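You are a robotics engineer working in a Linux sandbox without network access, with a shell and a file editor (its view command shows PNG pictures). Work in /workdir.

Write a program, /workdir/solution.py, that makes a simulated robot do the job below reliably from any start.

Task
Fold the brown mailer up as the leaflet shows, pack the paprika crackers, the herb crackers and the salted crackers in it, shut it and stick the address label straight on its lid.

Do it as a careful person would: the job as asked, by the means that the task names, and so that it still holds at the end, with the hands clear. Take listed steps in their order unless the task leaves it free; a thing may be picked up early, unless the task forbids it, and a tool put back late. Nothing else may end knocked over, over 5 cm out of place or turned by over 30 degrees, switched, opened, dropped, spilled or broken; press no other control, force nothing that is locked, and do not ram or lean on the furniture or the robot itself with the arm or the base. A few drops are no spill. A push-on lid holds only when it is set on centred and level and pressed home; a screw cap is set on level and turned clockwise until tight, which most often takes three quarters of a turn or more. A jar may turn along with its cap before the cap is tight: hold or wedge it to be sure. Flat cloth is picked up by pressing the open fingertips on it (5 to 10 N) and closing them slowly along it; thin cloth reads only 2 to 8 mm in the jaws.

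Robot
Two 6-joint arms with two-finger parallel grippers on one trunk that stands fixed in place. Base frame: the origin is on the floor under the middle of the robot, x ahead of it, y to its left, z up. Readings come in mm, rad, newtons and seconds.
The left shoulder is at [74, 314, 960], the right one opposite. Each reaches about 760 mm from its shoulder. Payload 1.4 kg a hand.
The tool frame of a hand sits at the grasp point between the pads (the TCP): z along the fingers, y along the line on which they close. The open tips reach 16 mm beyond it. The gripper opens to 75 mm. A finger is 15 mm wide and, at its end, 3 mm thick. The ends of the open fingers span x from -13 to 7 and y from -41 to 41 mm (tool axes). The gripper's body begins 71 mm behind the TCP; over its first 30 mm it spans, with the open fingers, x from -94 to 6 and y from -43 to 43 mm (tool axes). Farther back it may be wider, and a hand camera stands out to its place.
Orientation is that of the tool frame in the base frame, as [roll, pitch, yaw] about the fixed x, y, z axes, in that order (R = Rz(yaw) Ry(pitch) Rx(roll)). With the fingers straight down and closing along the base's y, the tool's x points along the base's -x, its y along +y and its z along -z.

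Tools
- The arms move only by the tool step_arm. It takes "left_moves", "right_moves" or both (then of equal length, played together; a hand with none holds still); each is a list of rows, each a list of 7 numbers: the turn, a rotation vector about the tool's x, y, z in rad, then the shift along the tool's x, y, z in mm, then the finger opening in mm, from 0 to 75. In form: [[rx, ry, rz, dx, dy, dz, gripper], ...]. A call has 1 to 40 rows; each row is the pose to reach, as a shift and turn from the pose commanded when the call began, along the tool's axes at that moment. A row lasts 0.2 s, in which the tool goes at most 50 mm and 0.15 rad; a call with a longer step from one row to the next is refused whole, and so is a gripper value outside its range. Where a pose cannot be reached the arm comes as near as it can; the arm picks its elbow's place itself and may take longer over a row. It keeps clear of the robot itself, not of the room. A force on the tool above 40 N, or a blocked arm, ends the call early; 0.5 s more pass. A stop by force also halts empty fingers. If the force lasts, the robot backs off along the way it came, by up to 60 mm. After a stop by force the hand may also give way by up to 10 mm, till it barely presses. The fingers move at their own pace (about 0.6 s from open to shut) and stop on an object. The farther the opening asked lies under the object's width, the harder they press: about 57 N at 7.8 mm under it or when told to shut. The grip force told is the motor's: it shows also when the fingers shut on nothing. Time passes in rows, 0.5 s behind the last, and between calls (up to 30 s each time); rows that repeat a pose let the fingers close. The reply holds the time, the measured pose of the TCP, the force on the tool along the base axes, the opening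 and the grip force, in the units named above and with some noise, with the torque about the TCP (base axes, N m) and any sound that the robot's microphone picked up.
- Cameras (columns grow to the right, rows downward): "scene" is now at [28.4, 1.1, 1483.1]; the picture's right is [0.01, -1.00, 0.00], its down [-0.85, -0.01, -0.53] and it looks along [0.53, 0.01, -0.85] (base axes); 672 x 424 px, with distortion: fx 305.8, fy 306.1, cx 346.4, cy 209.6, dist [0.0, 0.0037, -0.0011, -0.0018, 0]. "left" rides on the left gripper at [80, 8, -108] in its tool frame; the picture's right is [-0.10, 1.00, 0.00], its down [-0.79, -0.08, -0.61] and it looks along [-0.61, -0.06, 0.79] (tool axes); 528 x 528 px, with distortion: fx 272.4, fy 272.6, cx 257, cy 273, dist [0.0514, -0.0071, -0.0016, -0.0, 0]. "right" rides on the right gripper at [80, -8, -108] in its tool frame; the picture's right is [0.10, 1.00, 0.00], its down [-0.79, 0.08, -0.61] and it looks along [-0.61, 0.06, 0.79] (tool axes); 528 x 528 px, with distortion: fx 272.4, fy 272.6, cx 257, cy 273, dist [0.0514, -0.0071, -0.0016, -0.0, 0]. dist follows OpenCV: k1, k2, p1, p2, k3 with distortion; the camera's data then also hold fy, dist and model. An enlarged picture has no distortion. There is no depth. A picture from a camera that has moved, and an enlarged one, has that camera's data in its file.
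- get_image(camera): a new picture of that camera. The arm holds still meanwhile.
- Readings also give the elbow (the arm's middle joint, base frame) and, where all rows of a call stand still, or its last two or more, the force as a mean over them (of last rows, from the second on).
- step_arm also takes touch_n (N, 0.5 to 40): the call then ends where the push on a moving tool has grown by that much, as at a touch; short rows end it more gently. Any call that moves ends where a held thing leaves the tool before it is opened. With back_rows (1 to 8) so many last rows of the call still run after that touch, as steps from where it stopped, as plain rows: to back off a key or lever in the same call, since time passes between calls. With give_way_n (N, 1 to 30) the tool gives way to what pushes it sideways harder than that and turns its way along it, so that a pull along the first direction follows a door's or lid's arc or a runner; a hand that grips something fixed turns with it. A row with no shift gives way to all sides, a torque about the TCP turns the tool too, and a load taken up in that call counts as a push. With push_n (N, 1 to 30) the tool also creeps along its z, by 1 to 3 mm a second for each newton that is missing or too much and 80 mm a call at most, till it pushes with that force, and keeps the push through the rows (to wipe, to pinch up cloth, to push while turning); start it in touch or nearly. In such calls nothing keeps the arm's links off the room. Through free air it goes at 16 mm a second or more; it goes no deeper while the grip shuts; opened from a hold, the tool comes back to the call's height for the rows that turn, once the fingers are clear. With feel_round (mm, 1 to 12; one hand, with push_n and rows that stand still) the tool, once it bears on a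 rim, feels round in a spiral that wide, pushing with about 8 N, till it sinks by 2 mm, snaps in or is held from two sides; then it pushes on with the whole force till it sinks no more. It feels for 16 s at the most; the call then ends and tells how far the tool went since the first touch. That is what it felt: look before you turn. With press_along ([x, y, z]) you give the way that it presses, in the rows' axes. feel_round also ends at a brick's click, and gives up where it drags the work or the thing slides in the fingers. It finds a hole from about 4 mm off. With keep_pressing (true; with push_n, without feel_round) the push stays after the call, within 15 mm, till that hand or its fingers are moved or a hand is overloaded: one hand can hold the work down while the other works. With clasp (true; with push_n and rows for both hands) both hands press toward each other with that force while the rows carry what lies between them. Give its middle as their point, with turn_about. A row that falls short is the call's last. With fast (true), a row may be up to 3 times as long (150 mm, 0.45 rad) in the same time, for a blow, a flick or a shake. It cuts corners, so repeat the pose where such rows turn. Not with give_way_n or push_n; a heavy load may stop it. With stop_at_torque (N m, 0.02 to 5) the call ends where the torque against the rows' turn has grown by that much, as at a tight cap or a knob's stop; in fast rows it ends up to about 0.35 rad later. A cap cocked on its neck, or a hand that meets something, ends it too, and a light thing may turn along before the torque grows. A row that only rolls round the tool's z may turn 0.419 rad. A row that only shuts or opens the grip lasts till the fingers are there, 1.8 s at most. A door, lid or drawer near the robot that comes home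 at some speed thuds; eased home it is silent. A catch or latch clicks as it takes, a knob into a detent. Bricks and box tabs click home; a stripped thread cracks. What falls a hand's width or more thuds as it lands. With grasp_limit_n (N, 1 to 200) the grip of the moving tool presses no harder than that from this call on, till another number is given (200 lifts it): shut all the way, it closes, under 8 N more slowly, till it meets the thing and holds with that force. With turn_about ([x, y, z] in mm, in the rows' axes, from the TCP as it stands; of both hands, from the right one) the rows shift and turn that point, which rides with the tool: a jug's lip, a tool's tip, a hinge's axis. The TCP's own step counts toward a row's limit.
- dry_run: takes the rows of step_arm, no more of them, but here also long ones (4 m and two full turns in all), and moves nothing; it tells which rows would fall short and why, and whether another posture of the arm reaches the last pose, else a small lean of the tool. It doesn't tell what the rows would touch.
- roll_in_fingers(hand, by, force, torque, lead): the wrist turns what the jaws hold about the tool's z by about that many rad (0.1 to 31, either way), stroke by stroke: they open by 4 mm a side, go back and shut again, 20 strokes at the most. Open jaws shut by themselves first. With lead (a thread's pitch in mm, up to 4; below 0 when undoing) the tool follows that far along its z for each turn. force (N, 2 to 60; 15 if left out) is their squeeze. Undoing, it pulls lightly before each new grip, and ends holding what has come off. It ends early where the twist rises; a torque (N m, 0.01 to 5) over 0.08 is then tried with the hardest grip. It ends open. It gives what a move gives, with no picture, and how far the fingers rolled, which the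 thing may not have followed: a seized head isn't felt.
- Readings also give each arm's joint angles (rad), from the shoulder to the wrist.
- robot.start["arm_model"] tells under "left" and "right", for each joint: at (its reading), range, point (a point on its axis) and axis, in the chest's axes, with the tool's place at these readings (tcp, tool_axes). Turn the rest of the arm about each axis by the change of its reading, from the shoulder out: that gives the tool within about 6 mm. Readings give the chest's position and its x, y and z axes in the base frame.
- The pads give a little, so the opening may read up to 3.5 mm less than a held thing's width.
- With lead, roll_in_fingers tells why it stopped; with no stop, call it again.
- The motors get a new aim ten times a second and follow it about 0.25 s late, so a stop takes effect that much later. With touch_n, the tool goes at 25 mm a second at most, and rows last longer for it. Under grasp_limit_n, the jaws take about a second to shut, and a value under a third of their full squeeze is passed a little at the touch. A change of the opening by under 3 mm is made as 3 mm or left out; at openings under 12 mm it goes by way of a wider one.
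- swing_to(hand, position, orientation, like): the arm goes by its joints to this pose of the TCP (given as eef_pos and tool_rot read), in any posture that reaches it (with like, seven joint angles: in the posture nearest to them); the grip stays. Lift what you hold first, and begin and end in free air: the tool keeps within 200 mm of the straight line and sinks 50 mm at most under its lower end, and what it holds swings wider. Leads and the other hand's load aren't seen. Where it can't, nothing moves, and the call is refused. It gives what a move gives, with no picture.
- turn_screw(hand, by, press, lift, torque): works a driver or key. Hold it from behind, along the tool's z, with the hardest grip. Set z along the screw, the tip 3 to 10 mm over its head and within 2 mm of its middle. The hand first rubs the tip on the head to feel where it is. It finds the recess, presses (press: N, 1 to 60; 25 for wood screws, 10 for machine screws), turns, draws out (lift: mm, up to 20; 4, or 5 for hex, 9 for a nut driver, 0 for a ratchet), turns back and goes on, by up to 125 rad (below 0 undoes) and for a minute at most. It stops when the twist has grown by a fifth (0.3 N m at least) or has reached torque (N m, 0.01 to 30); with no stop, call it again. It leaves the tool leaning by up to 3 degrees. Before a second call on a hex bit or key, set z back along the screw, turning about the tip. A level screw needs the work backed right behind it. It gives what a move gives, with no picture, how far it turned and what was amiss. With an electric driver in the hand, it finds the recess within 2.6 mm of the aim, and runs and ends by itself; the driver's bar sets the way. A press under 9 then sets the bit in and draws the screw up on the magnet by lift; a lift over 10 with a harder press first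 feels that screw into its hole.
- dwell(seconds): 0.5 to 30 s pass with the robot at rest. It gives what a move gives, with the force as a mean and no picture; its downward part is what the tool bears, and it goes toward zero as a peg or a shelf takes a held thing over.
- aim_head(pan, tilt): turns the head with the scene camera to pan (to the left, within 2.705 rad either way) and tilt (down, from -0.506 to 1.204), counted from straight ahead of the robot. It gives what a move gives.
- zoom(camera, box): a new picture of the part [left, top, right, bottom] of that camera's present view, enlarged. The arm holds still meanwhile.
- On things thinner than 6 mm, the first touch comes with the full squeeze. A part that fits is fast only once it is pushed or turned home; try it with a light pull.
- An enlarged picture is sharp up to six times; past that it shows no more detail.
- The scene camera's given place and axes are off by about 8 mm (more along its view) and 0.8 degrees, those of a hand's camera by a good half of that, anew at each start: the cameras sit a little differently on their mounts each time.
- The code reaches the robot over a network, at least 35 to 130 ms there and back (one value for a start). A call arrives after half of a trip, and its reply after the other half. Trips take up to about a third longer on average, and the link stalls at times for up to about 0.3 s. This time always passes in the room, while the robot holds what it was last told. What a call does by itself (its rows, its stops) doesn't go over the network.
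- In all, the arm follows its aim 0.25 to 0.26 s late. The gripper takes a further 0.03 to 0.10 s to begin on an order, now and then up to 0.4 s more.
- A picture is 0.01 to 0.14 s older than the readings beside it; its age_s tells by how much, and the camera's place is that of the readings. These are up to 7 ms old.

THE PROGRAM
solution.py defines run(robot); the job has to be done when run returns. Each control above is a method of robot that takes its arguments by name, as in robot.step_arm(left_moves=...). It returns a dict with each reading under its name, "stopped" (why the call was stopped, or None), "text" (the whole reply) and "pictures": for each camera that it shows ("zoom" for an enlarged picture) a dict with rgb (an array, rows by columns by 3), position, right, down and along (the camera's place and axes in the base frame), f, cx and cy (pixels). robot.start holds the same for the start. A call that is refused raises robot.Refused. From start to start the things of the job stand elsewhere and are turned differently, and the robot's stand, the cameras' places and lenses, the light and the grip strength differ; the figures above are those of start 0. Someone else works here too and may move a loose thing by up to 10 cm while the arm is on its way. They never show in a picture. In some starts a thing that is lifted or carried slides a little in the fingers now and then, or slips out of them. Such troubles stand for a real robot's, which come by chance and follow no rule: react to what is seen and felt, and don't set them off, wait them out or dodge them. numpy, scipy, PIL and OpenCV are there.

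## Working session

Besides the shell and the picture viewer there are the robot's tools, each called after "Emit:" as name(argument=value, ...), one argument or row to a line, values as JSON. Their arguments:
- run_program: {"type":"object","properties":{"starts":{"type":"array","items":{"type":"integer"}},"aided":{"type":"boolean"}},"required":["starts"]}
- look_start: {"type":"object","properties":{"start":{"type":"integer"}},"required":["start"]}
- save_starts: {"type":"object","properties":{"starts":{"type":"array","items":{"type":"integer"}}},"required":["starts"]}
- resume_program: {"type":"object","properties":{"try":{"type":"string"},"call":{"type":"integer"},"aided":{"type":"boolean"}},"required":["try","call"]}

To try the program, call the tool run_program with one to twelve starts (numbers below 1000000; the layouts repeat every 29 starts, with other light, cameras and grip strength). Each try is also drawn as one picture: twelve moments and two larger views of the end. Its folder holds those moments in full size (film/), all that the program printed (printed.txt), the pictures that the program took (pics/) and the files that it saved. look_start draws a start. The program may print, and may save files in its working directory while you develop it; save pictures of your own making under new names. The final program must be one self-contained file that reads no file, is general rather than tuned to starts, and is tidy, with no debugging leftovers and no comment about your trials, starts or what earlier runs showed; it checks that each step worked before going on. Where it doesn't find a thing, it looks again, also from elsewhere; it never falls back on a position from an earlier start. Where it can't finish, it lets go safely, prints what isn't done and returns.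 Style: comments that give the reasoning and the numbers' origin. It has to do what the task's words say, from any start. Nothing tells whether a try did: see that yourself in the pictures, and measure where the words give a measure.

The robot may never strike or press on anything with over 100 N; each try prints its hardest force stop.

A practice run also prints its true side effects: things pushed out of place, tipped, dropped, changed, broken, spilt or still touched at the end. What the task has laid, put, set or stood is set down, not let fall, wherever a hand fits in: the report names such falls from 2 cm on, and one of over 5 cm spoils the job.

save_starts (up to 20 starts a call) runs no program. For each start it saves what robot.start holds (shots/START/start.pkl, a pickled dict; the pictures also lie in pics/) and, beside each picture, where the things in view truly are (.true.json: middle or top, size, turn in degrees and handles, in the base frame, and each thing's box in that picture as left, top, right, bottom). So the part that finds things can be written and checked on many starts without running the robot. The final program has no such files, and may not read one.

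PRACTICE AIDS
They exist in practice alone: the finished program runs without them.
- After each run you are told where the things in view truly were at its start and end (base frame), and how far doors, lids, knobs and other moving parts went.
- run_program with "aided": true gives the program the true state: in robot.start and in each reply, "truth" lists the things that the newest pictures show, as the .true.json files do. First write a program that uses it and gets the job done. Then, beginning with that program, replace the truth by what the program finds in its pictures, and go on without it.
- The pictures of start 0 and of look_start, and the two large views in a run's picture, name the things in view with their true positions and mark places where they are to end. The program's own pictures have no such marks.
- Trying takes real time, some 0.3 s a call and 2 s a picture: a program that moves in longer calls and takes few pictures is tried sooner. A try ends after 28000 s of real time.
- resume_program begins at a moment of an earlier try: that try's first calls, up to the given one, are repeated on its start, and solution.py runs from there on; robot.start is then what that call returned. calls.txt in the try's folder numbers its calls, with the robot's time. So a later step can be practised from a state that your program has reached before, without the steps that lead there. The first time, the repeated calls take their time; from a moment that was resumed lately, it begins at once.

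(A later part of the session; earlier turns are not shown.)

```bash
cd /workdir; cat m/b_mailer.py m/c_motion.py
```

```text
# ------------------------------------------------------------------ the mailer

# The mailer's frame: origin on the table under the middle of the base, x toward the lid,
# y to the left. All sizes were measured in pictures of the flat blank.
CARD = 2.8  # thickness; the creases lie in the card's middle plane
WALL_X, SIDE_Y, LID_X, TUCK_X = 56.5, 98.2, 114.5, 223.7  # where the main creases run on the blank

# A panel hangs on its parent by a crease through `crease`, and lies in direction `away` from it.
Panel = namedtuple('Panel', 'parent crease away outline')


def rectangle(x0, x1, y0, y1):
    return [(x0, y0), (x1, y0), (x1, y1), (x0, y1)]


def with_mirror(half):
    return half + [(x, -y) for x, y in half[::-1] if y]


def make_panels():
    panels = {
        'base': Panel(None, None, None, rectangle(-WALL_X, WALL_X, -SIDE_Y, SIDE_Y)),
        'front': Panel('base', (-WALL_X, 0), (-1, 0), with_mirror(
            [(-WALL_X, 95.5), (-114, 95.5), (-114, 10.5), (-108.6, 9), (-104.9, 5.2), (-103.5, 0)])),
        'back': Panel('base', (WALL_X, 0), (1, 0), rectangle(WALL_X, LID_X, -95.5, 95.5)),
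        'lid': Panel('back', (LID_X, 0), (1, 0), rectangle(LID_X, TUCK_X, -87.7, 87.7)),
        'tuck': Panel('lid', (TUCK_X, 0), (1, 0), with_mirror(
            [(TUCK_X, -82.2), (254.5, -82.2), (262.5, -80.6), (269.3, -76), (273.9, -69.2), (275.5, -61)]))}
    ear = [(59.3, 94.8), (112, 94.8), (110.3, 123.4), (96.3, 147.7), (62.8, 147.7), (59.3, 144.5)]
    inner = [(-53.5, 163), (53.5, 163), (50.8, 219.6), (40.5, 219.6), (38.5, 222.5), (20, 222.5), (18, 219.6),
             (-18, 219.6), (-20, 222.5), (-38.5, 222.5), (-40.5, 219.6), (-50.8, 219.6)]
    wing = [(117, 86), (217.2, 86), (200.3, 136.1), (163.5, 136.1), (147.8, 126.4), (131.3, 113.3), (123.5, 105),
            (117, 96)]
    for hand, s in SIDE.items():
        for name, parent, crease, outline, flip in (
                ('front ear', 'front', 94.8, ear, -1), ('back ear', 'back', 94.8, ear, 1),
                ('outer', 'base', SIDE_Y, rectangle(-58, 58, SIDE_Y, 156.3), 1),
                ('top', hand + ' outer', 156.3, rectangle(-54, 54, 156.3, 163), 1),
                ('inner', hand + ' top', 163, inner, 1), ('wing', 'lid', 86, wing, 1)):
            panels[f'{hand} {name}'] = Panel(parent, (0, s * crease), (0, s),
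                                             [(flip * x, s * y) for x, y in outline][::flip * s])
    return panels


PANELS = make_panels()  # outlines run anticlockwise
BLANK = np.array(with_mirror([
    (-103.5, 0), (-104.9, 5.2), (-108.6, 9), (-114, 10.5), (-114, 95.5), (-112, 96), (-110.3, 123.4),
    (-96.3, 147.7), (-62.8, 147.7), (-59.3, 144.5), (-58, 144.5), (-58, 157.3), (-53.5, 157.3), (-50.8, 219.6),
    (-40.5, 219.6), (-38.5, 222.5), (-20, 222.5), (-18, 219.6), (18, 219.6), (20, 222.5), (38.5, 222.5),
    (40.5, 219.6), (50.8, 219.6), (53.5, 157.3), (58, 157.3), (58, 144.5), (59.3, 144.5), (62.8, 147.7),
    (96.3, 147.7), (110.3, 123.4), (112, 96), (117, 96), (119.5, 99), (123.5, 105), (131.3, 113.3),
    (147.8, 126.4), (163.5, 136.1), (200.3, 136.1), (217.2, 87.7), (223.7, 87.7), (223.7, 82.2), (254.5, 82.2),
    (262.5, 80.6), (269.3, 76), (273.9, 69.2), (275.5, 61)]))[::-1]


def folded(angles):
    """For each panel the turn and shift that take its flat points (x, y, 0) to the mailer's frame."""
    poses = {'base': (np.eye(3), CARD / 2 * Z)}
    for name, panel in PANELS.items():
        if panel.parent:
            R, t = poses[panel.parent]
            crease = np.array([*panel.crease, 0.0])
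            turn = rot([panel.away[1], -panel.away[0], 0], angles.get(name, 0.0))
            poses[name] = R @ turn, t + apply(R, crease - turn @ crease)
    return poses


def edge_points(outline, step):
    """Points along the longer edges of an outline, clear of its corners, with their outward normals."""
    points, normals = [], []
    outline = np.asarray(outline, float)
    for a, b in zip(outline, np.roll(outline, -1, 0)):
        length = norm(b - a)
        if length >= 7:
            count, along = max(1, int((length - 4) / step)), (b - a) / length
            points += [[*(a + along * (2 + (length - 4) * (k + 0.5) / count)), 0] for k in range(count)]
            normals += [[along[1], -along[0], 0]] * count
    return np.array(points), np.array(normals)


def cover(outline):
    """Points on and in an outline, dense enough that no finger passes between them."""
    outline = np.array(outline, np.float32)
    low, high = outline.min(0), outline.max(0)
    rim = [np.linspace(a, b, int(norm(b - a) / 7) + 1, endpoint=False)
           for a, b in zip(outline, np.roll(outline, -1, 0))]
    inside = [(x, y) for x in np.arange(low[0] + 7, high[0] - 3, 14) for y in np.arange(low[1] + 7, high[1] - 3, 14)
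              if cv2.pointPolygonTest(outline, (float(x), float(y)), False) > 0]
    return np.pad(np.vstack(rim + inside), ((0, 0), (0, 1)))


COVER = {name: cover(panel.outline) for name, panel in PANELS.items()}


def card_points(angles, skip=()):
    return np.vstack([COVER[name] @ R.T + t for name, (R, t) in folded(angles).items() if name not in skip])


# ------------------------------------------------------------------ moving

# A waypoint: fingertip point, tool axes, opening, and the force (N) and moment (N m) that
# the hand is to put on the card, all in the mailer's frame. None keeps what was before.
At = namedtuple('At', 'P R opening load')
# One row of a move: the joints to command, the true joints they lead to, the opening,
# on which side of its friction each joint sits (-1 to 1), and the load.
Row = namedtuple('Row', 'command q opening drag load')

# Friction stops each joint this far short of its command, and the motors act as springs
# (N m per rad); both come from comparing commands with readings.
FRICTION = np.radians([0.12, 0.71, 0.45, 0.33, 0.41, 0.28])
BACKLASH = np.radians([0.11, 0.03, 0, 0, 0, 0.03])  # by this the true joint trails its reading as well
STIFFNESS = np.array([80.0, 80, 80, 10, 10, 10])
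NO_LOAD = np.zeros(6)


def at(P=None, R=None, opening=None, force=(0, 0, 0), moment=(0, 0, 0)):
    return At(None if P is None else np.asarray(P, float), R, opening, np.r_[force, moment].astype(float))


def loaded(way, force=(0, 0, 0), moment=(0, 0, 0)):
    return at(*way[:3], force, moment)


def opened(way, opening):
    return way._replace(opening=opening)


def filled(way, last):
    return At(*(old if new is None else new for old, new in zip(last, way)))


def turned(way, R, about):
    return way._replace(P=about + R @ (way.P - about), R=R @ way.R)


def shifted(way, by):
    return way._replace(P=way.P + by)


def drawn_back(way, by, opening=None):
    return at(way.P - by * way.R[:, 2], way.R, way.opening if opening is None else opening)


def pressing(P, newtons):
    """Bear down on P in small steps; a sudden load would trip the force stop."""
    return [at(P, force=-f * Z) for f in np.linspace(0, newtons, int(newtons / 2.5) + 2)]


def read_joints(side, P, R):
    return inverse(side, np.asarray(P) + TIP * R[:, 2], R)[0]


def park_joints(side):
    """High, and out of the scene camera's view of the table."""
    return np.radians([8 * side, -5, 0, 58, 12 * side, 0])


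def tcp_poses(side, q):
    P, R, _, _ = forward(side, q)
    return P - TIP * R[..., 2], R


def joint_steps(side, q0, q1):
    """Joint angles from q0 to q1 in as few rows as step_arm's limits (50 mm, 0.15 rad) allow."""
    count = 1
    while True:
        q = np.linspace(q0, q1, count + 1)
        P, R = tcp_poses(side, q)
        over = max(norm(np.diff(P, axis=0)).max() / 48, norm(log_rot(transposed(R[:-1]) @ R[1:])).max() / 0.145,
                   np.abs(q[1] - q[0]).max() / 0.25)
        if over <= 1:
            return q[1:]
        count = max(count + 1, int(count * over))


class Arm:
    def __init__(self, side):
        self.side = side
        self.offset, self.sag, self.shift, self.tilt = np.zeros(6), np.zeros(6), np.zeros(3), np.eye(3)  # calibrated
        self.row = None  # the last row played
        self.burden = 0.0  # radius of what the hand carries
        self.lost = False  # a stop has reset the robot's command, so it is known only roughly

    def error(self, q):
        """True joint angles less those read."""
        return self.offset + self.sag * weight_torque(self.side, q)

    def to_room(self, points):
        """The arm's foot sits a little off its stated place."""
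        return (points - shoulder(self.side)) @ self.tilt.T + shoulder(self.side) + self.shift

    def pose(self, q):
        P, R, _, _ = forward(self.side, q)
        return self.to_room(P), self.tilt @ R

    def balls(self, q, opening):
        return self.to_room(arm_balls(self.side, q, opening))

    def solve(self, P, R):
        foot = shoulder(self.side)
        return inverse(self.side, (P - self.shift - foot) @ self.tilt + foot, self.tilt.T @ R)

    def rest_at(self, command, opening):
        self.row = Row(command, command + self.error(command), opening, np.zeros(6), NO_LOAD)

    def rows_to(self, last, q, opening, drag, load=NO_LOAD, wrench=NO_LOAD):
        """Rows that end truly at q; the command leads by friction and by the wrench's deflection."""
        P, _, points, axes = forward(self.side, q)
        torque = np.cross(axes, P - points) @ wrench[:3] / 1000 + axes @ wrench[3:]
        lead = (FRICTION + BACKLASH) * drag + torque / STIFFNESS - self.error(q)
        command = np.clip(q + lead, LOWEST + 0.005, HIGHEST - 0.005)
        return [Row(c, q, opening, drag, load) for c in joint_steps(self.side, last.command, command)]

    def joints_for(self, P, R):
        """Inverse kinematics that, at a joint's limit, keeps the point and gives up a little of the turn."""
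        q, room = self.solve(P, R)
        if room < 0.07:
            def miss(joints):
                there, axes = self.pose(joints)
                return np.r_[there - P, 30 * log_rot(axes @ R.T)]
            low, high = LOWEST + [0, 0, 0.5, 0, 0, 0] + 0.06, HIGHEST - 0.06
            fit = least_squares(miss, np.clip(q, low + 1e-3, high - 1e-3), bounds=(low, high), max_nfev=15)
            if norm(fit.fun[:3]) > 4 or norm(fit.fun[3:]) > 30 * np.radians(14):
                raise Trouble('a pose is out of reach')
            q = fit.x
        return q


class Hands:
    """Both arms, moved in the frame of the mailer, and the room that they have to keep clear of."""

    def __init__(self, robot):
        self.robot, self.reply = robot, robot.start
        self.arms = {hand: Arm(side) for hand, side in SIDE.items()}
        for hand, arm in self.arms.items():
            arm.rest_at(self.reading(hand), self.width(hand))
        self.table_z, self.edge_x = TABLE_Z, 0.0
        self.things = {}  # obstacles, as blocks
        self.angles = dict.fromkeys(list(PANELS)[1:], 0.0)
        self.place = np.zeros(3)  # x, y and turn of the mailer
        self.pitch = 0.0  # by this the mailer is tipped up about its back crease
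        self.holds = dict.fromkeys(SIDE)  # the panel that each hand grips
        self.heard = ''

    @property
    def origin(self):
        return np.array([*self.place[:2], self.table_z])

    @property
    def axes(self):
        return rot(Z, self.place[2])

    @property
    def edge_line(self):
        """A point of the table's edge and its direction, in the mailer's frame."""
        return self.axes[0] * (self.edge_x - self.place[0]), self.axes[1]

    def card(self):
        return (card_points(self.angles) - WALL_X * X) @ rot(Y, self.pitch).T + WALL_X * X

    def reading(self, hand):
        R = Rotation.from_euler('xyz', self.reply[hand + '_tool_rot']).as_matrix()
        return read_joints(SIDE[hand], self.reply[hand + '_eef_pos'], R)

    def width(self, hand):
        return self.reply[hand + '_grip_width']

    def aim(self, hand):
        """The waypoint that the hand was last sent to, without its load."""
        arm = self.arms[hand]
        return self.waypoint(hand, arm.row.q, arm.row.opening)

    def waypoint(self, hand, q, opening):
        P, R = self.arms[hand].pose(q)
        return at(self.axes.T @ (P - self.origin), self.axes.T @ R, opening)

    def joints_for(self, hand, way):
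        return self.arms[hand].joints_for(self.origin + self.axes @ way.P, self.axes @ way.R)

    def rows_along(self, hand, ways, step, turn):
        arm = self.arms[hand]
        rows, last = [arm.row], self.aim(hand)._replace(load=arm.row.load)
        for way in ways:
            way = filled(way, last)
            twist = log_rot(last.R.T @ way.R)
            count = int(np.ceil(max(1, norm(way.P - last.P) / step, norm(twist) / turn,
                                    norm(way.load[:3] - last.load[:3]) / 5)))
            for k in np.arange(1, count + 1) / count:
                q = self.joints_for(hand, at(last.P + k * (way.P - last.P), last.R @ exp_rot(k * twist)))
                drag = np.clip(rows[-1].drag + (q - rows[-1].q) / np.radians(0.08), -1, 1)
                load = last.load + k * (way.load - last.load)
                rows += arm.rows_to(rows[-1], q, way.opening, drag, load, (load.reshape(2, 3) @ self.axes.T).ravel())
            last = way
        return rows[1:]

    def go(self, ways, step=35, turn=0.11, **options):
        """Straight lines through each hand's waypoints, at most `step` mm and `turn` rad a row."""
        self.play({hand: self.rows_along(hand, way, step, turn) for hand, way in ways.items()}, **options)

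    def play(self, rows, **options):
        count = max(len(r) for r in rows.values())
        rows = {hand: r + r[-1:] * (count - len(r)) for hand, r in rows.items()}
        for start in range(0, count, 40):
            part = {hand: r[start:start + 40] for hand, r in rows.items()}
            for _ in range(4):
                part = self.send(part, options)
                if not part:
                    break
            else:
                raise Trouble('the move keeps being stopped')

    def send(self, rows, options):
        """One call of step_arm; returns the rows still to play if a harmless stop cut it short."""
        moves = {}
        for hand, part in rows.items():
            P, R = tcp_poses(SIDE[hand], np.array([row.command for row in [self.arms[hand].row] + part]))
            moves[hand + '_moves'] = np.c_[log_rot(R[0].T @ R[1:]), (P[1:] - P[0]) @ R[0],
                                           np.clip([row.opening for row in part], 0, 75)].tolist()
        began = self.reply['time']
        try:
            self.reply = self.robot.step_arm(**moves, **options)
        except self.robot.Refused as refusal:
            raise Trouble(f'a move was refused: {refusal}')
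        self.heard += ' '.join(line for line in self.reply['text'].split('\n') if line.startswith('heard'))
        stop = self.reply['stopped']
        if not stop:
            for hand, part in rows.items():
                self.arms[hand].row = part[-1]
                if any(key.startswith(hand + ' hand out of reach') for key in self.reply):
                    self.arms[hand].rest_at(self.reading(hand), part[-1].opening)
                    self.arms[hand].lost = True
            return None
        # Any stop resets both hands' commands to where they are. Find the row it came in.
        miss = sum(norm(np.array([row.q for row in part]) - self.true_joints(hand)) for hand, part in rows.items())
        done = int(np.argmin(miss[:max(1, int((self.reply['time'] - began) / 0.2))]))
        for hand, arm in self.arms.items():
            was = rows[hand][done] if hand in rows else arm.row
            arm.rest_at(self.reading(hand), was.opening)
            arm.lost = True
            rows[hand] = rows[hand][done:] if hand in rows else [was] * (len(miss) - done)
        if 'left the tool' not in stop:  # card sliding between open fingers is taken for a lost load
            raise Trouble(f'the arm was stopped: {stop}')
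        for hand, arm in self.arms.items():
            lead_in = joint_steps(arm.side, arm.row.command, rows[hand][0].command)
            rows[hand] = [rows[hand][0]._replace(command=c) for c in lead_in] + rows[hand][1:]
        count = min(40, max(len(r) for r in rows.values()))
        return {hand: (r + r[-1:] * count)[:count] for hand, r in rows.items()}

    def carry(self, hand, place, way=None):
        """Slide the mailer to a new place, by the hand that holds it at this waypoint."""
        way, steps = way or self.aim(hand), np.linspace(self.place - place, 0, 4)[1:]
        self.place = np.array(place)
        self.go({hand: [shifted(turned(way, rot(Z, turn), 0), [x, y, 0] @ self.axes) for x, y, turn in steps]}, 15, 0.05)

    def true_joints(self, hand):
        q = self.reading(hand)
        return q + self.arms[hand].error(q)

    def swing(self, hand, command):
        """An absolute move; after it the robot's command is known exactly again."""
        arm = self.arms[hand]
        P, R = tcp_poses(arm.side, command)
        self.reply = self.robot.swing_to(hand=hand, position=P.tolist(), like=robot_joints(arm.side, command),
                                         orientation=Rotation.from_matrix(R).as_euler('xyz').tolist())
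        arm.rest_at(command, arm.row.opening)
        arm.lost = False

    def room_gap(self, balls, table=True):
        """Least distance from arm balls to trunk, things and table (which the fingertips may touch)."""
        gaps = [block_gap(balls, block) for block in [TRUNK, *self.things.values()]]
        if table:
            top = Block(np.array([self.edge_x + 400, 0, self.table_z - 40]), np.eye(3), np.array([400, 900, 43]))
            gaps.append(np.where(NEAR_TIP, 99, block_gap(balls, top)))
        return (np.min(gaps, 0) - RADII).min(-1)

    def clearance(self, hand, q, opening, card):
        """Least distance from an arm in postures q to the room, the other arm and points of the card."""
        arm, second = self.arms[hand], self.arms[other(hand)]
        balls, card = arm.balls(q, opening), card @ self.axes.T + self.origin
        forearm = (norm(balls[..., -9:, None, :] - card[::5]).min(-1) - RADII[-9:]).min(-1)
        P, R = arm.pose(q)
        gaps = [self.room_gap(balls), arms_gap(balls, second.balls(second.row.q, second.row.opening)),
                hand_gap(P, R, opening, card), forearm]
        if arm.burden:
            gaps.append(norm(P[..., None, :] - card).min(-1) - arm.burden)
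        return np.min(gaps, 0)

    def find_way(self, hand, goal, opening):
        """Postures that lead to the goal: straight if that is clear, else over a few nearby ones."""
        side, start, card = SIDE[hand], self.arms[hand].row.q, self.card()
        along = np.linspace(0, 1, 14)[:, None]
        direct = self.clearance(hand, start + along * (goal - start), opening, card)
        if direct[1:-1].min() >= min(25, direct[0], direct[-1]) and direct[3:-3].min() > 15:
            return [goal]
        nodes = [start, goal, park_joints(side)]
        for q in (start, goal):
            P, R, _, _ = forward(side, q)
            near = [50 * Z, -60 * R[:, 2], 120 * Z - 30 * R[:, 2], 60 * Z + 70 * side * Y, 90 * Z - 70 * X,
                    200 * Z - 60 * X]
            joints, room = inverse(side, P + np.array(near), R)
            nodes += list(joints[room > 0.07])
        nodes = np.array(nodes)
        cost = np.zeros((len(nodes), len(nodes)))
        for i, j in zip(*np.triu_indices(len(nodes), 1)):
            q = nodes[i] + along * (nodes[j] - nodes[i])
            gap = self.clearance(hand, q, opening, card[::2])
            length = norm(np.diff(forward(side, q)[0], axis=0)).sum() + 60 * np.abs(nodes[j] - nodes[i]).max()
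            cost[i, j] = 20 + length * (1 + np.mean(np.maximum(0, 25 - gap) ** 2) / 15 + 50 * (gap[1:-1].min() < 3))
        onward = dijkstra(cost, directed=False, indices=1, return_predecessors=True)[1]
        way = [onward[0]]
        while way[-1] != 1:
            way.append(onward[way[-1]])
        return nodes[way]

    def transit_rows(self, hand, way):
        arm = self.arms[hand]
        goal = park_joints(arm.side) if way is None else self.joints_for(hand, way)
        opening = arm.row.opening if way is None or way.opening is None else way.opening
        rows = [arm.row]
        postures = self.find_way(hand, goal, max(opening, arm.row.opening))
        for k, q in enumerate(postures):
            rows += arm.rows_to(rows[-1], q, opening if k >= len(postures) - 2 else arm.row.opening,
                                np.sign(q - rows[-1].q))
        return rows[1:]

    def move(self, hand, way=None):
        """Bring a hand through free air to a waypoint, or with none to its parking place."""
        arm = self.arms[hand]
        self.play({hand: self.transit_rows(hand, way)})
        if arm.lost:
            try:
                self.swing(hand, arm.row.command)
            except self.robot.Refused:
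                pass  # the next transit tries again

    def park(self):
        for hand, arm in self.arms.items():
            if arm.lost or np.abs(arm.row.q - park_joints(arm.side)).max() > 0.1:
                self.move(hand)


def arms_gap(one, two):
    """Distance between two arms, less 10 mm for the corners that their balls leave out."""
    gaps = norm(one[..., FEW, None, :] - two[..., None, FEW, :]) - RADII[FEW, None] - RADII[FEW]
    return gaps.min((-1, -2)) - 10
```

```bash
cd /workdir; cat m/d_vision.py m/e_calib.py
```

```text
# ------------------------------------------------------------------ pictures

TABLE_Z = 740.0  # a usual worktop; calibration refines it


class View:
    """A picture with its camera's place P and axes R (right, down, along)."""

    def __init__(self, picture):
        self.rgb = picture['rgb']
        self.P = np.array(picture['position'], float)
        self.R = Rotation.from_matrix(np.stack([picture[k] for k in ('right', 'down', 'along')], 1)).as_matrix()
        self.focal = np.array([picture['f'], picture.get('fy', picture['f'])])
        self.middle = np.array([picture['cx'], picture['cy']])
        self.dist = picture.get('dist')
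        self.size = np.array(self.rgb.shape[1::-1])

    def project(self, points, P=None, R=None):
        d = (points - (self.P if P is None else P)) @ (self.R if R is None else R)
        depth = np.maximum(d[..., 2], 1e-3)
        x, y = d[..., 0] / depth, d[..., 1] / depth
        if self.dist is not None:
            k1, k2, p1, p2, k3 = self.dist
            r2 = np.minimum(x * x + y * y, 3)  # the polynomial means nothing outside the picture
            gain = 1 + k1 * r2 + k2 * r2 ** 2 + k3 * r2 ** 3
            x, y = (x * gain + 2 * p1 * x * y + p2 * (r2 + 2 * x * x),
                    y * gain + p1 * (r2 + 2 * y * y) + 2 * p2 * x * y)
        return np.stack([x, y], -1) * self.focal + self.middle

    def sees(self, pixels, margin=3):
        return ((pixels >= margin) & (pixels < self.size - margin)).all(-1)

    def logs(self, blur=0.7):
        """Logarithms of the colours: their differences do not depend on how bright the light is."""
        return np.log(cv2.GaussianBlur(self.rgb.astype(np.float32), (0, 0), blur) + 4)


def sample(image, pixels):
    """An image read at a 2-d array of pixel positions; NaN outside it."""
    pixels = np.clip(pixels, -1e4, 1e4).astype(np.float32)
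    return cv2.remap(image, pixels[..., 0], pixels[..., 1], cv2.INTER_LINEAR, borderValue=(np.nan,) * 3)


class TopView:
    """An image of the scene camera's redrawn as seen from straight above, true at one height."""

    def __init__(self, view, image, height, middle=(520, 0), half=(380, 640), mm=3.0):
        self.corner, self.mm = np.subtract(middle[:2], half), mm
        x, y = np.mgrid[0:2 * half[0]:mm, 0:2 * half[1]:mm] + self.corner[:, None, None]
        self.x, self.y = x, y
        self.image = sample(image, view.project(np.dstack([x, y, np.full_like(x, height)])))

    def match(self, outline, turns, hole=None, band=12):
        """Where the image is highest just inside an outline and lowest just outside it: x, y, turn; the contrast."""
        image, best = np.nan_to_num(self.image), (None, -np.inf)
        width = int(band / self.mm)
        for turn in turns:
            shapes = [shape @ rot(Z, turn)[:2, :2].T / self.mm for shape in (outline, hole) if shape is not None]
            low = shapes[0].min(0) - width - 1
            mask = np.zeros((shapes[0].max(0) + width + 2 - low).astype(int), np.uint8)
            for shape, value in zip(shapes, (1, 0)):
                cv2.fillPoly(mask, [np.round((shape - low)[:, ::-1] * 16).astype(np.int32)], value, shift=4)
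            brush = np.ones((2 * width + 1,) * 2, np.uint8)
            inside, outside = mask - cv2.erode(mask, brush), cv2.dilate(mask, brush) - mask
            pattern = (inside / inside.sum() - outside / outside.sum()).astype(np.float32)
            _, score, _, spot = cv2.minMaxLoc(cv2.matchTemplate(image, pattern, cv2.TM_CCORR))
            if score > best[1]:
                best = np.r_[self.corner + (spot[::-1] - low) * self.mm, turn], score
        return best


def centred(length, width):
    return np.array(rectangle(-length / 2, length / 2, -width / 2, width / 2))


def find_blank(view, table_z):
    """The card's red is about twice its blue, the table's about the same as its blue."""
    logs = view.logs()
    top = TopView(view, np.clip(logs[..., 0] - logs[..., 2], 0, 0.7), table_z, mm=4.0)
    place, contrast = top.match(BLANK, range(-45, 46, 2))
    return place if contrast > 0.2 else None


def find_table_edge(view, table_z):
    """The top is brighter than its front face: find the last line right across at which it gets brighter."""
    top = TopView(view, view.logs(0.5).min(-1), table_z, (350, 0), (170, 450), 1.0)
    rise = np.nanpercentile(top.image[6:] - top.image[:-6], 30, axis=1)
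    peaks = np.nonzero((rise[1:-1] > 0.03) & (rise[1:-1] >= rise[:-2]) & (rise[1:-1] > rise[2:]))[0]
    return top.x[peaks[-1] + 4, 0] if len(peaks) else None


TRAY = np.array([260.0, 170, 22])  # as high as the boxes on it
FEEDER = np.array([118.0, 120, 75])
FEEDER_BEHIND = 43.0  # from the label's middle to the feeder's
LABEL = np.array([80.0, 60])
CRACKERS = np.array([74.0, 42, 18])


def darkness(view):
    """1 for black and for strong colours, 0 for the table."""
    weakest = view.logs().min(-1)
    return np.clip((np.percentile(weakest, 90) - weakest - 0.3) / 0.5, 0, 1).astype(np.float32)


def find_tray(view, table_z, edge_x):
    top = TopView(view, darkness(view), table_z + 10, mm=4.0)
    top.image[top.x < edge_x] = 0
    place, contrast = top.match(centred(*TRAY[:2]), range(-90, 90, 3))
    return place if contrast > 0.5 else None


def find_feeder(view, table_z, edge_x):
    """The place of the white label that sticks out of the black feeder, to some millimetres."""
    top = TopView(view, darkness(view), table_z + FEEDER[2])
    top.image[top.x < edge_x] = 0
    place, contrast = top.match(centred(*FEEDER[:2]) + [FEEDER_BEHIND, 0], range(-40, 41, 3), centred(*LABEL))
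    return place if contrast > 0.35 else None


def fit_rectangle(view, image, place, size, height, reach=10):
    """Move a level rectangle till its sides lie where the image falls off outward; and the share that do."""
    rim, out = edge_points(centred(*size), 4)
    for reach in (reach, 5, 2.5):
        steps = np.arange(-reach - 1, reach + 1.01, 0.25)
        line = (rim[:, None] + steps[:, None] * out[:, None]) @ rot(Z, place[2]).T + [*place[:2], height]
        values = np.nan_to_num(sample(image, view.project(line)))
        fall = values[:, :-8] - values[:, 8:]
        found = fall.max(1) > 0.4 * np.percentile(fall.max(1), 75)
        offset = steps[4:-4][fall.argmax(1)][found]
        slopes = np.c_[out[:, :2], np.radians(np.cross(rim, out)[:, 2])][found]
        step, left, _ = newton_step(lambda x: np.c_[x @ slopes.T - offset, x * 0.01], 3, reach / 5)
        place = place + np.r_[rot(Z, place[2])[:2, :2] @ step[:2], step[2]]
    return place, np.sum(np.abs(left[:-3]) < 1) / len(rim)


def cracker_colour(view, name):
    """How strongly each pixel shows this box's colour; the brown card stays under 0.1."""
    red, green, blue = np.moveaxis(np.log(np.exp(view.logs()) + 12), -1, 0)  # the 12 calms the dark tray's noise
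    return {'paprika': red - green - 0.6 * np.maximum(green - blue, 0) - 0.15,
            'herb': green - np.maximum(red, blue), 'salted': blue - red}[name].astype(np.float32)


def find_crackers(view, name, top_z, edge_x, **area):
    """Place and turn (of the long side) of a box that lies flat with its top at top_z; None if there is none."""
    top = TopView(view, cracker_colour(view, name), top_z, mm=1.0, **area)
    mask = ((top.image > 0.25) & (top.x > edge_x)).astype(np.uint8)
    mask = cv2.morphologyEx(cv2.morphologyEx(mask, cv2.MORPH_OPEN, np.ones((2, 2))), cv2.MORPH_CLOSE, np.ones((9, 9)))
    blobs = [cv2.convexHull(c) for c in cv2.findContours(mask, cv2.RETR_EXTERNAL, cv2.CHAIN_APPROX_NONE)[0]]
    blobs = [blob for blob in blobs if 0.5 < cv2.contourArea(blob) / CRACKERS[0] / CRACKERS[1] < 1.9]
    if not blobs:
        return None
    hull = max(blobs, key=cv2.contourArea)[:, 0, ::-1] + top.corner - 0.5
    # The sides that face the camera widen the blob, so its two far edges place the box.
    toward = (view.P[:2] - hull.mean(0)) * CRACKERS[2] / (view.P[2] - top_z)
    best = None
    for turn in np.arange(-90, 90, 1.0):
        axes = rot(Z, turn)[:2, :2]
        local, side = hull @ axes, toward @ axes
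        excess = np.ptp(local, axis=0) - CRACKERS[:2]
        misfit = np.abs(excess - np.clip(excess, 0, np.abs(side))).sum() + 0.3 * excess.sum()
        middle = np.where(side < 0, local.max(0) - CRACKERS[:2] / 2, local.min(0) + CRACKERS[:2] / 2)
        if best is None or misfit < best[0]:
            best = misfit, np.r_[axes @ middle, turn]
    return best[1]


# ------------------------------------------------------------------ calibration

RIM, RIM_NORMAL = edge_points(BLANK, 6)


LEANS = leaning(*np.array([(toward, tilt, spin) for tilt in (0, 20, 35, 45, 55)
                           for toward in (range(-180, 180, 20) if tilt else [0])
                           for spin in range(-180, 180, 20)], float).T)


def viewpoints(hands, hand, view, mount, count):
    """Postures, as unlike each other as can be, from which the hand's camera sees much of the blank."""
    side = SIDE[hand]
    spots = np.array([(x, y, z) for x in (-40, 40, 120) for y in (-90, 0, 90) for z in (75, 125)], float)
    P = np.repeat(spots @ hands.axes.T + hands.origin, len(LEANS[::7]), 0)
    R = np.tile(LEANS[::7], (len(spots), 1, 1))
    q, room = inverse(side, P, R)
    q, P, R = q[room > 0.25], P[room > 0.25], R[room > 0.25]
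    eye = P + R @ mount[0]
    pixels = view.project(RIM[::3] @ hands.axes.T + hands.origin, eye[:, None], R @ mount[1])
    seen = (view.sees(pixels) & (pixels[..., 1] < 0.7 * view.size[1])).mean(1)  # the fingers fill the lower part
    q = q[(seen > 0.45) & (eye[:, 2] > hands.table_z + 140)]
    q = q[hands.clearance(hand, q, 75, card_points({})[::6]) > 40]  # 40 mm: the arm is not calibrated yet
    if len(q) < count:
        raise Trouble('the blank cannot be viewed from enough sides')
    weight = np.array([2, 2, 2, 1.5, 1.5, 1])  # the big joints have less range to show themselves in
    chosen = [np.argmax(norm((q - q.mean(0)) * weight))]
    while len(chosen) < count:
        chosen.append(np.argmax(norm((q[:, None] - q[chosen]) * weight).min(1)))
    tour = [hands.arms[hand].row.q]
    while chosen:
        tour.append(q[chosen.pop(np.argmin(np.abs(q[chosen] - tour[-1]).max(1)))])
    return tour[1:]


def camera_mount(reply, hand):
    """Place and axes of a hand's camera from the fingertips, as the robot states them."""
    view = View(reply['pictures'][hand])
    R = Rotation.from_euler('xyz', reply[hand + '_tool_rot']).as_matrix()
    return R.T @ (view.P - reply[hand + '_eef_pos']) - TIP * Z, R.T @ view.R


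# A camera pose found from the blank, in the blank's frame, with its covariance.
Fix = namedtuple('Fix', 'P R covariance')


def fit_to_blank(view, P, R, reaches):
    """Move a camera (P, R in the blank's frame) till the outline lies on the card's edge; None if it won't."""
    logs = view.logs()
    brown, light = logs[..., 0] - logs[..., 2], logs.mean(-1)
    top, start = RIM + CARD * Z, (P, R)
    for reach in reaches:
        pixels = view.project(top, P, R)
        along = unit(view.project(top + np.cross(Z, RIM_NORMAL), P, R) - pixels + 1e-9)
        out = along[:, ::-1] * [-1, 1]
        steps = np.arange(-reach - 3, reach + 3.01, 0.5)
        line = pixels[:, None] + steps[:, None] * out[:, None]
        B, L = sample(brown, line), sample(light, line)
        # The edge is where brown ends and something no darker begins; that leaves out the fingers.
        plausible = (L[:, :-8] > np.log(50)) & (L[:, 8:] > L[:, :-8] - 0.1)
        score = np.where(plausible, B[:, :-8] - B[:, 8:], 0) * np.exp(-0.5 * (steps[4:-4] / reach / 1.2) ** 2)
        found = (score.max(1) > 0.17) & ((top - P) @ R[:, 2] > 20)
        # Where the card's cut side faces the camera, the sharp edge is its foot on the table.
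        facing = ((P - top) * RIM_NORMAL).sum(1) > 0
        slope = np.nan_to_num(np.where(facing[:, None], np.gradient(np.exp(L), axis=1), -np.gradient(B, axis=1)))
        weights = np.maximum(slope, 0) ** 2 * (np.abs(steps - steps[4:-4][score.argmax(1), None]) <= 2.6)
        found &= weights.sum(1) > 1e-6
        if found.sum() < 40:
            return None
        edge = (pixels + out * ((weights * steps).sum(1) / (weights.sum(1) + 1e-9))[:, None])[found]
        points, out = np.where(facing[:, None], RIM, top)[found], out[found]

        def misses(x):
            eye, axes = P + x[:, :3], exp_rot(x[:, 3:] / 200) @ R  # turns count as mm at 200 mm
            return np.c_[((view.project(points, eye[:, None], axes) - edge) * out).sum(-1), (eye - start[0]) / 30,
                         log_rot(axes @ start[1].T) / 0.14]
        step, left, normal = newton_step(misses, 6, max(0.6, reach / 4))
        P, R = P + step[:3], exp_rot(step[3:] / 200) @ R
    if np.mean(np.abs(left[:-6]) < 1.2) < 0.85:
        return None
    return Fix(P, R, np.linalg.inv(normal) * 0.8 ** 2)  # an edge point is good to 0.8 px


FINGER_ENDS = np.array([[5.5, -39.7, 0.7], [5.5, 39.7, 0.7]])  # the corners of the open fingers that top their outline


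def finger_ends(views, mount):
    """Pixels of both fingertips: of all in the hand's pictures, only the fingers stay dark."""
    brightest = cv2.GaussianBlur(np.max([v.rgb.mean(-1) for v in views], 0), (0, 0), 0.6)
    ends = []
    for u, v in np.round(views[0].project(FINGER_ENDS, *mount)).astype(int):
        patch = cv2.resize(brightest[v - 35:v + 45, u - 35:u + 35], None, fx=4, fy=4)
        dark = patch < (np.percentile(patch, 3) + np.median(patch[:40])) / 2
        row = np.argmax(dark.sum(1) >= 6)
        ends.append((np.array([np.nonzero(dark[row:row + 6])[1].mean(), row]) - 1.5) / 4 + [u - 35, v - 35])
    return np.array(ends)


class Calibration:
    """The errors of both arms and of all three cameras' mounts, and the blank's true place."""

    # How far each may be off (rad, mm). An arm: six joint offsets, the sag of four joints per N m, shift
    # and tilt of its foot, shift and turn of its camera. The room: shift and turn of the scene camera,
    # the blank's place, the table's height.
    ARM = np.r_[np.radians([1, 1, 1, 2, 2, 2, 0.02, 0.04, 0.15, 0.2]), 8, 3, 3, np.radians([0.3, 0.8]),
                4, 4, 4, np.radians([0.3] * 3)]
    ROOM = np.r_[8, 8, 10, np.radians([0.55] * 3), 40, 40, 5, 2]
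    SPREAD = np.r_[ARM, ARM, ROOM]
    USUAL_SAG = np.radians([0, 0.02, 0.02, 0.3, 0.1, 0])
    JITTER = np.radians([0.05, 0.05, 0.07, 0.12, 0.12, 0.1])  # play in the joints that no model explains

    def __init__(self, place, mounts, scene, shots, drags):
        self.guess, self.mounts, self.views = place, mounts, dict(shots, scene=[scene])
        self.ends = {hand: finger_ends(shots[hand], mounts[hand]) for hand in SIDE}
        self.read, self.torque, self.jitter = {}, {}, {'scene': np.zeros((1, 6, 6))}
        for hand, (offset, turn) in mounts.items():
            eye, R = np.array([v.P for v in shots[hand]]), np.array([v.R for v in shots[hand]]) @ turn.T
            q = inverse(SIDE[hand], eye - R @ offset, R)[0]
            self.read[hand], self.torque[hand] = q - BACKLASH * drags[hand], weight_torque(SIDE[hand], q)
            _, _, points, axes = forward(SIDE[hand], q)
            moves = np.concatenate([np.cross(axes, eye[:, None] - points) @ rot(Z, place[2]),
                                    200 * axes @ rot(Z, place[2])], -1) * self.JITTER[:, None]
            self.jitter[hand] = transposed(moves) @ moves
        self.x = np.zeros(len(self.SPREAD))

    def arm(self, hand, x):
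        """Joint offsets, sag, shift and tilt of the foot, and the camera's true place and axes on the hand."""
        p = (x * self.SPREAD)[..., len(self.ARM) * (hand == 'right'):]
        sag = self.USUAL_SAG + p[..., 6:10] @ np.eye(4, 6, 1)
        offset, turn = self.mounts[hand]
        return (p[..., :6], sag, p[..., 10:13], exp_rot(p[..., 13:15] @ np.eye(2, 3)),
                offset + p[..., 15:18], exp_rot(p[..., 18:21]) @ turn)

    def room(self, x):
        """Shift and turn of the scene camera, the blank's place, and the table's height."""
        p = (x * self.SPREAD)[..., 2 * len(self.ARM):]
        return p[..., :3], exp_rot(p[..., 3:6]), self.guess + p[..., 6:9], TABLE_Z + p[..., 9]

    def cameras(self, x):
        """Where each picture was taken from, in the blank's frame, for a batch of parameters."""
        shift, turn, place, height = self.room(x)
        origin, axes = np.c_[place[:, :2], height][:, None], rot(Z, place[:, 2])
        scene = self.views['scene'][0]
        poses = {'scene': ((scene.P + shift)[:, None], (turn @ scene.R)[:, None])}
        for hand, side in SIDE.items():
            offset, sag, shift, tilt, eye, turn = (part[:, None] for part in self.arm(hand, x))
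            P, R, _, _ = forward(side, self.read[hand] + offset + sag * self.torque[hand])
            poses[hand] = apply(tilt, P + apply(R, eye) - shoulder(side)) + shoulder(side) + shift, tilt @ R @ turn
        return {name: ((P - origin) @ axes, transposed(axes)[:, None] @ R) for name, (P, R) in poses.items()}

    def misses(self, x, fixes):
        """All that does not fit, each in units of its own spread."""
        poses, parts = self.cameras(x), [x]
        for (name, k), fix in fixes.items():
            P, R = poses[name]
            root = np.linalg.cholesky(fix.covariance + self.jitter[name][k] + 0.3 ** 2 * np.eye(6))
            parts.append(np.c_[P[:, k] - fix.P, 200 * log_rot(R[:, k] @ fix.R.T)] @ np.linalg.inv(root).T)
        for hand in SIDE:
            eye, turn = self.arm(hand, x)[4:]
            seen = self.views[hand][0].project(FINGER_ENDS, eye[:, None], turn)
            parts.append((seen - self.ends[hand]).reshape(-1, 4))
        return np.hstack(parts)

    def solve(self):
        """Fit each picture, then everything to all pictures; twice, as the first guess is up to 50 px off."""
        for reaches in ((40, 30, 20, 12, 6, 3, 3), (10, 5, 3, 3)):
            fixes = {(name, k): fit_to_blank(view, P[0, k], R[0, k], reaches)
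                     for name, (P, R) in self.cameras(self.x[None]).items() for k, view in enumerate(self.views[name])}
            fixes = {key: fix for key, fix in fixes.items() if fix}
            for scale in (30, 8, 4):
                step, left, _ = newton_step(lambda dx: self.misses(self.x + dx, fixes), len(self.x), scale)
                self.x = self.x + step
        counts = [sum(name == camera for name, _ in fixes) for camera in ('scene', *SIDE)]
        return counts[0] == 1 and min(counts[1:]) >= 6 and np.mean(np.abs(left) > 4) < 0.04
```

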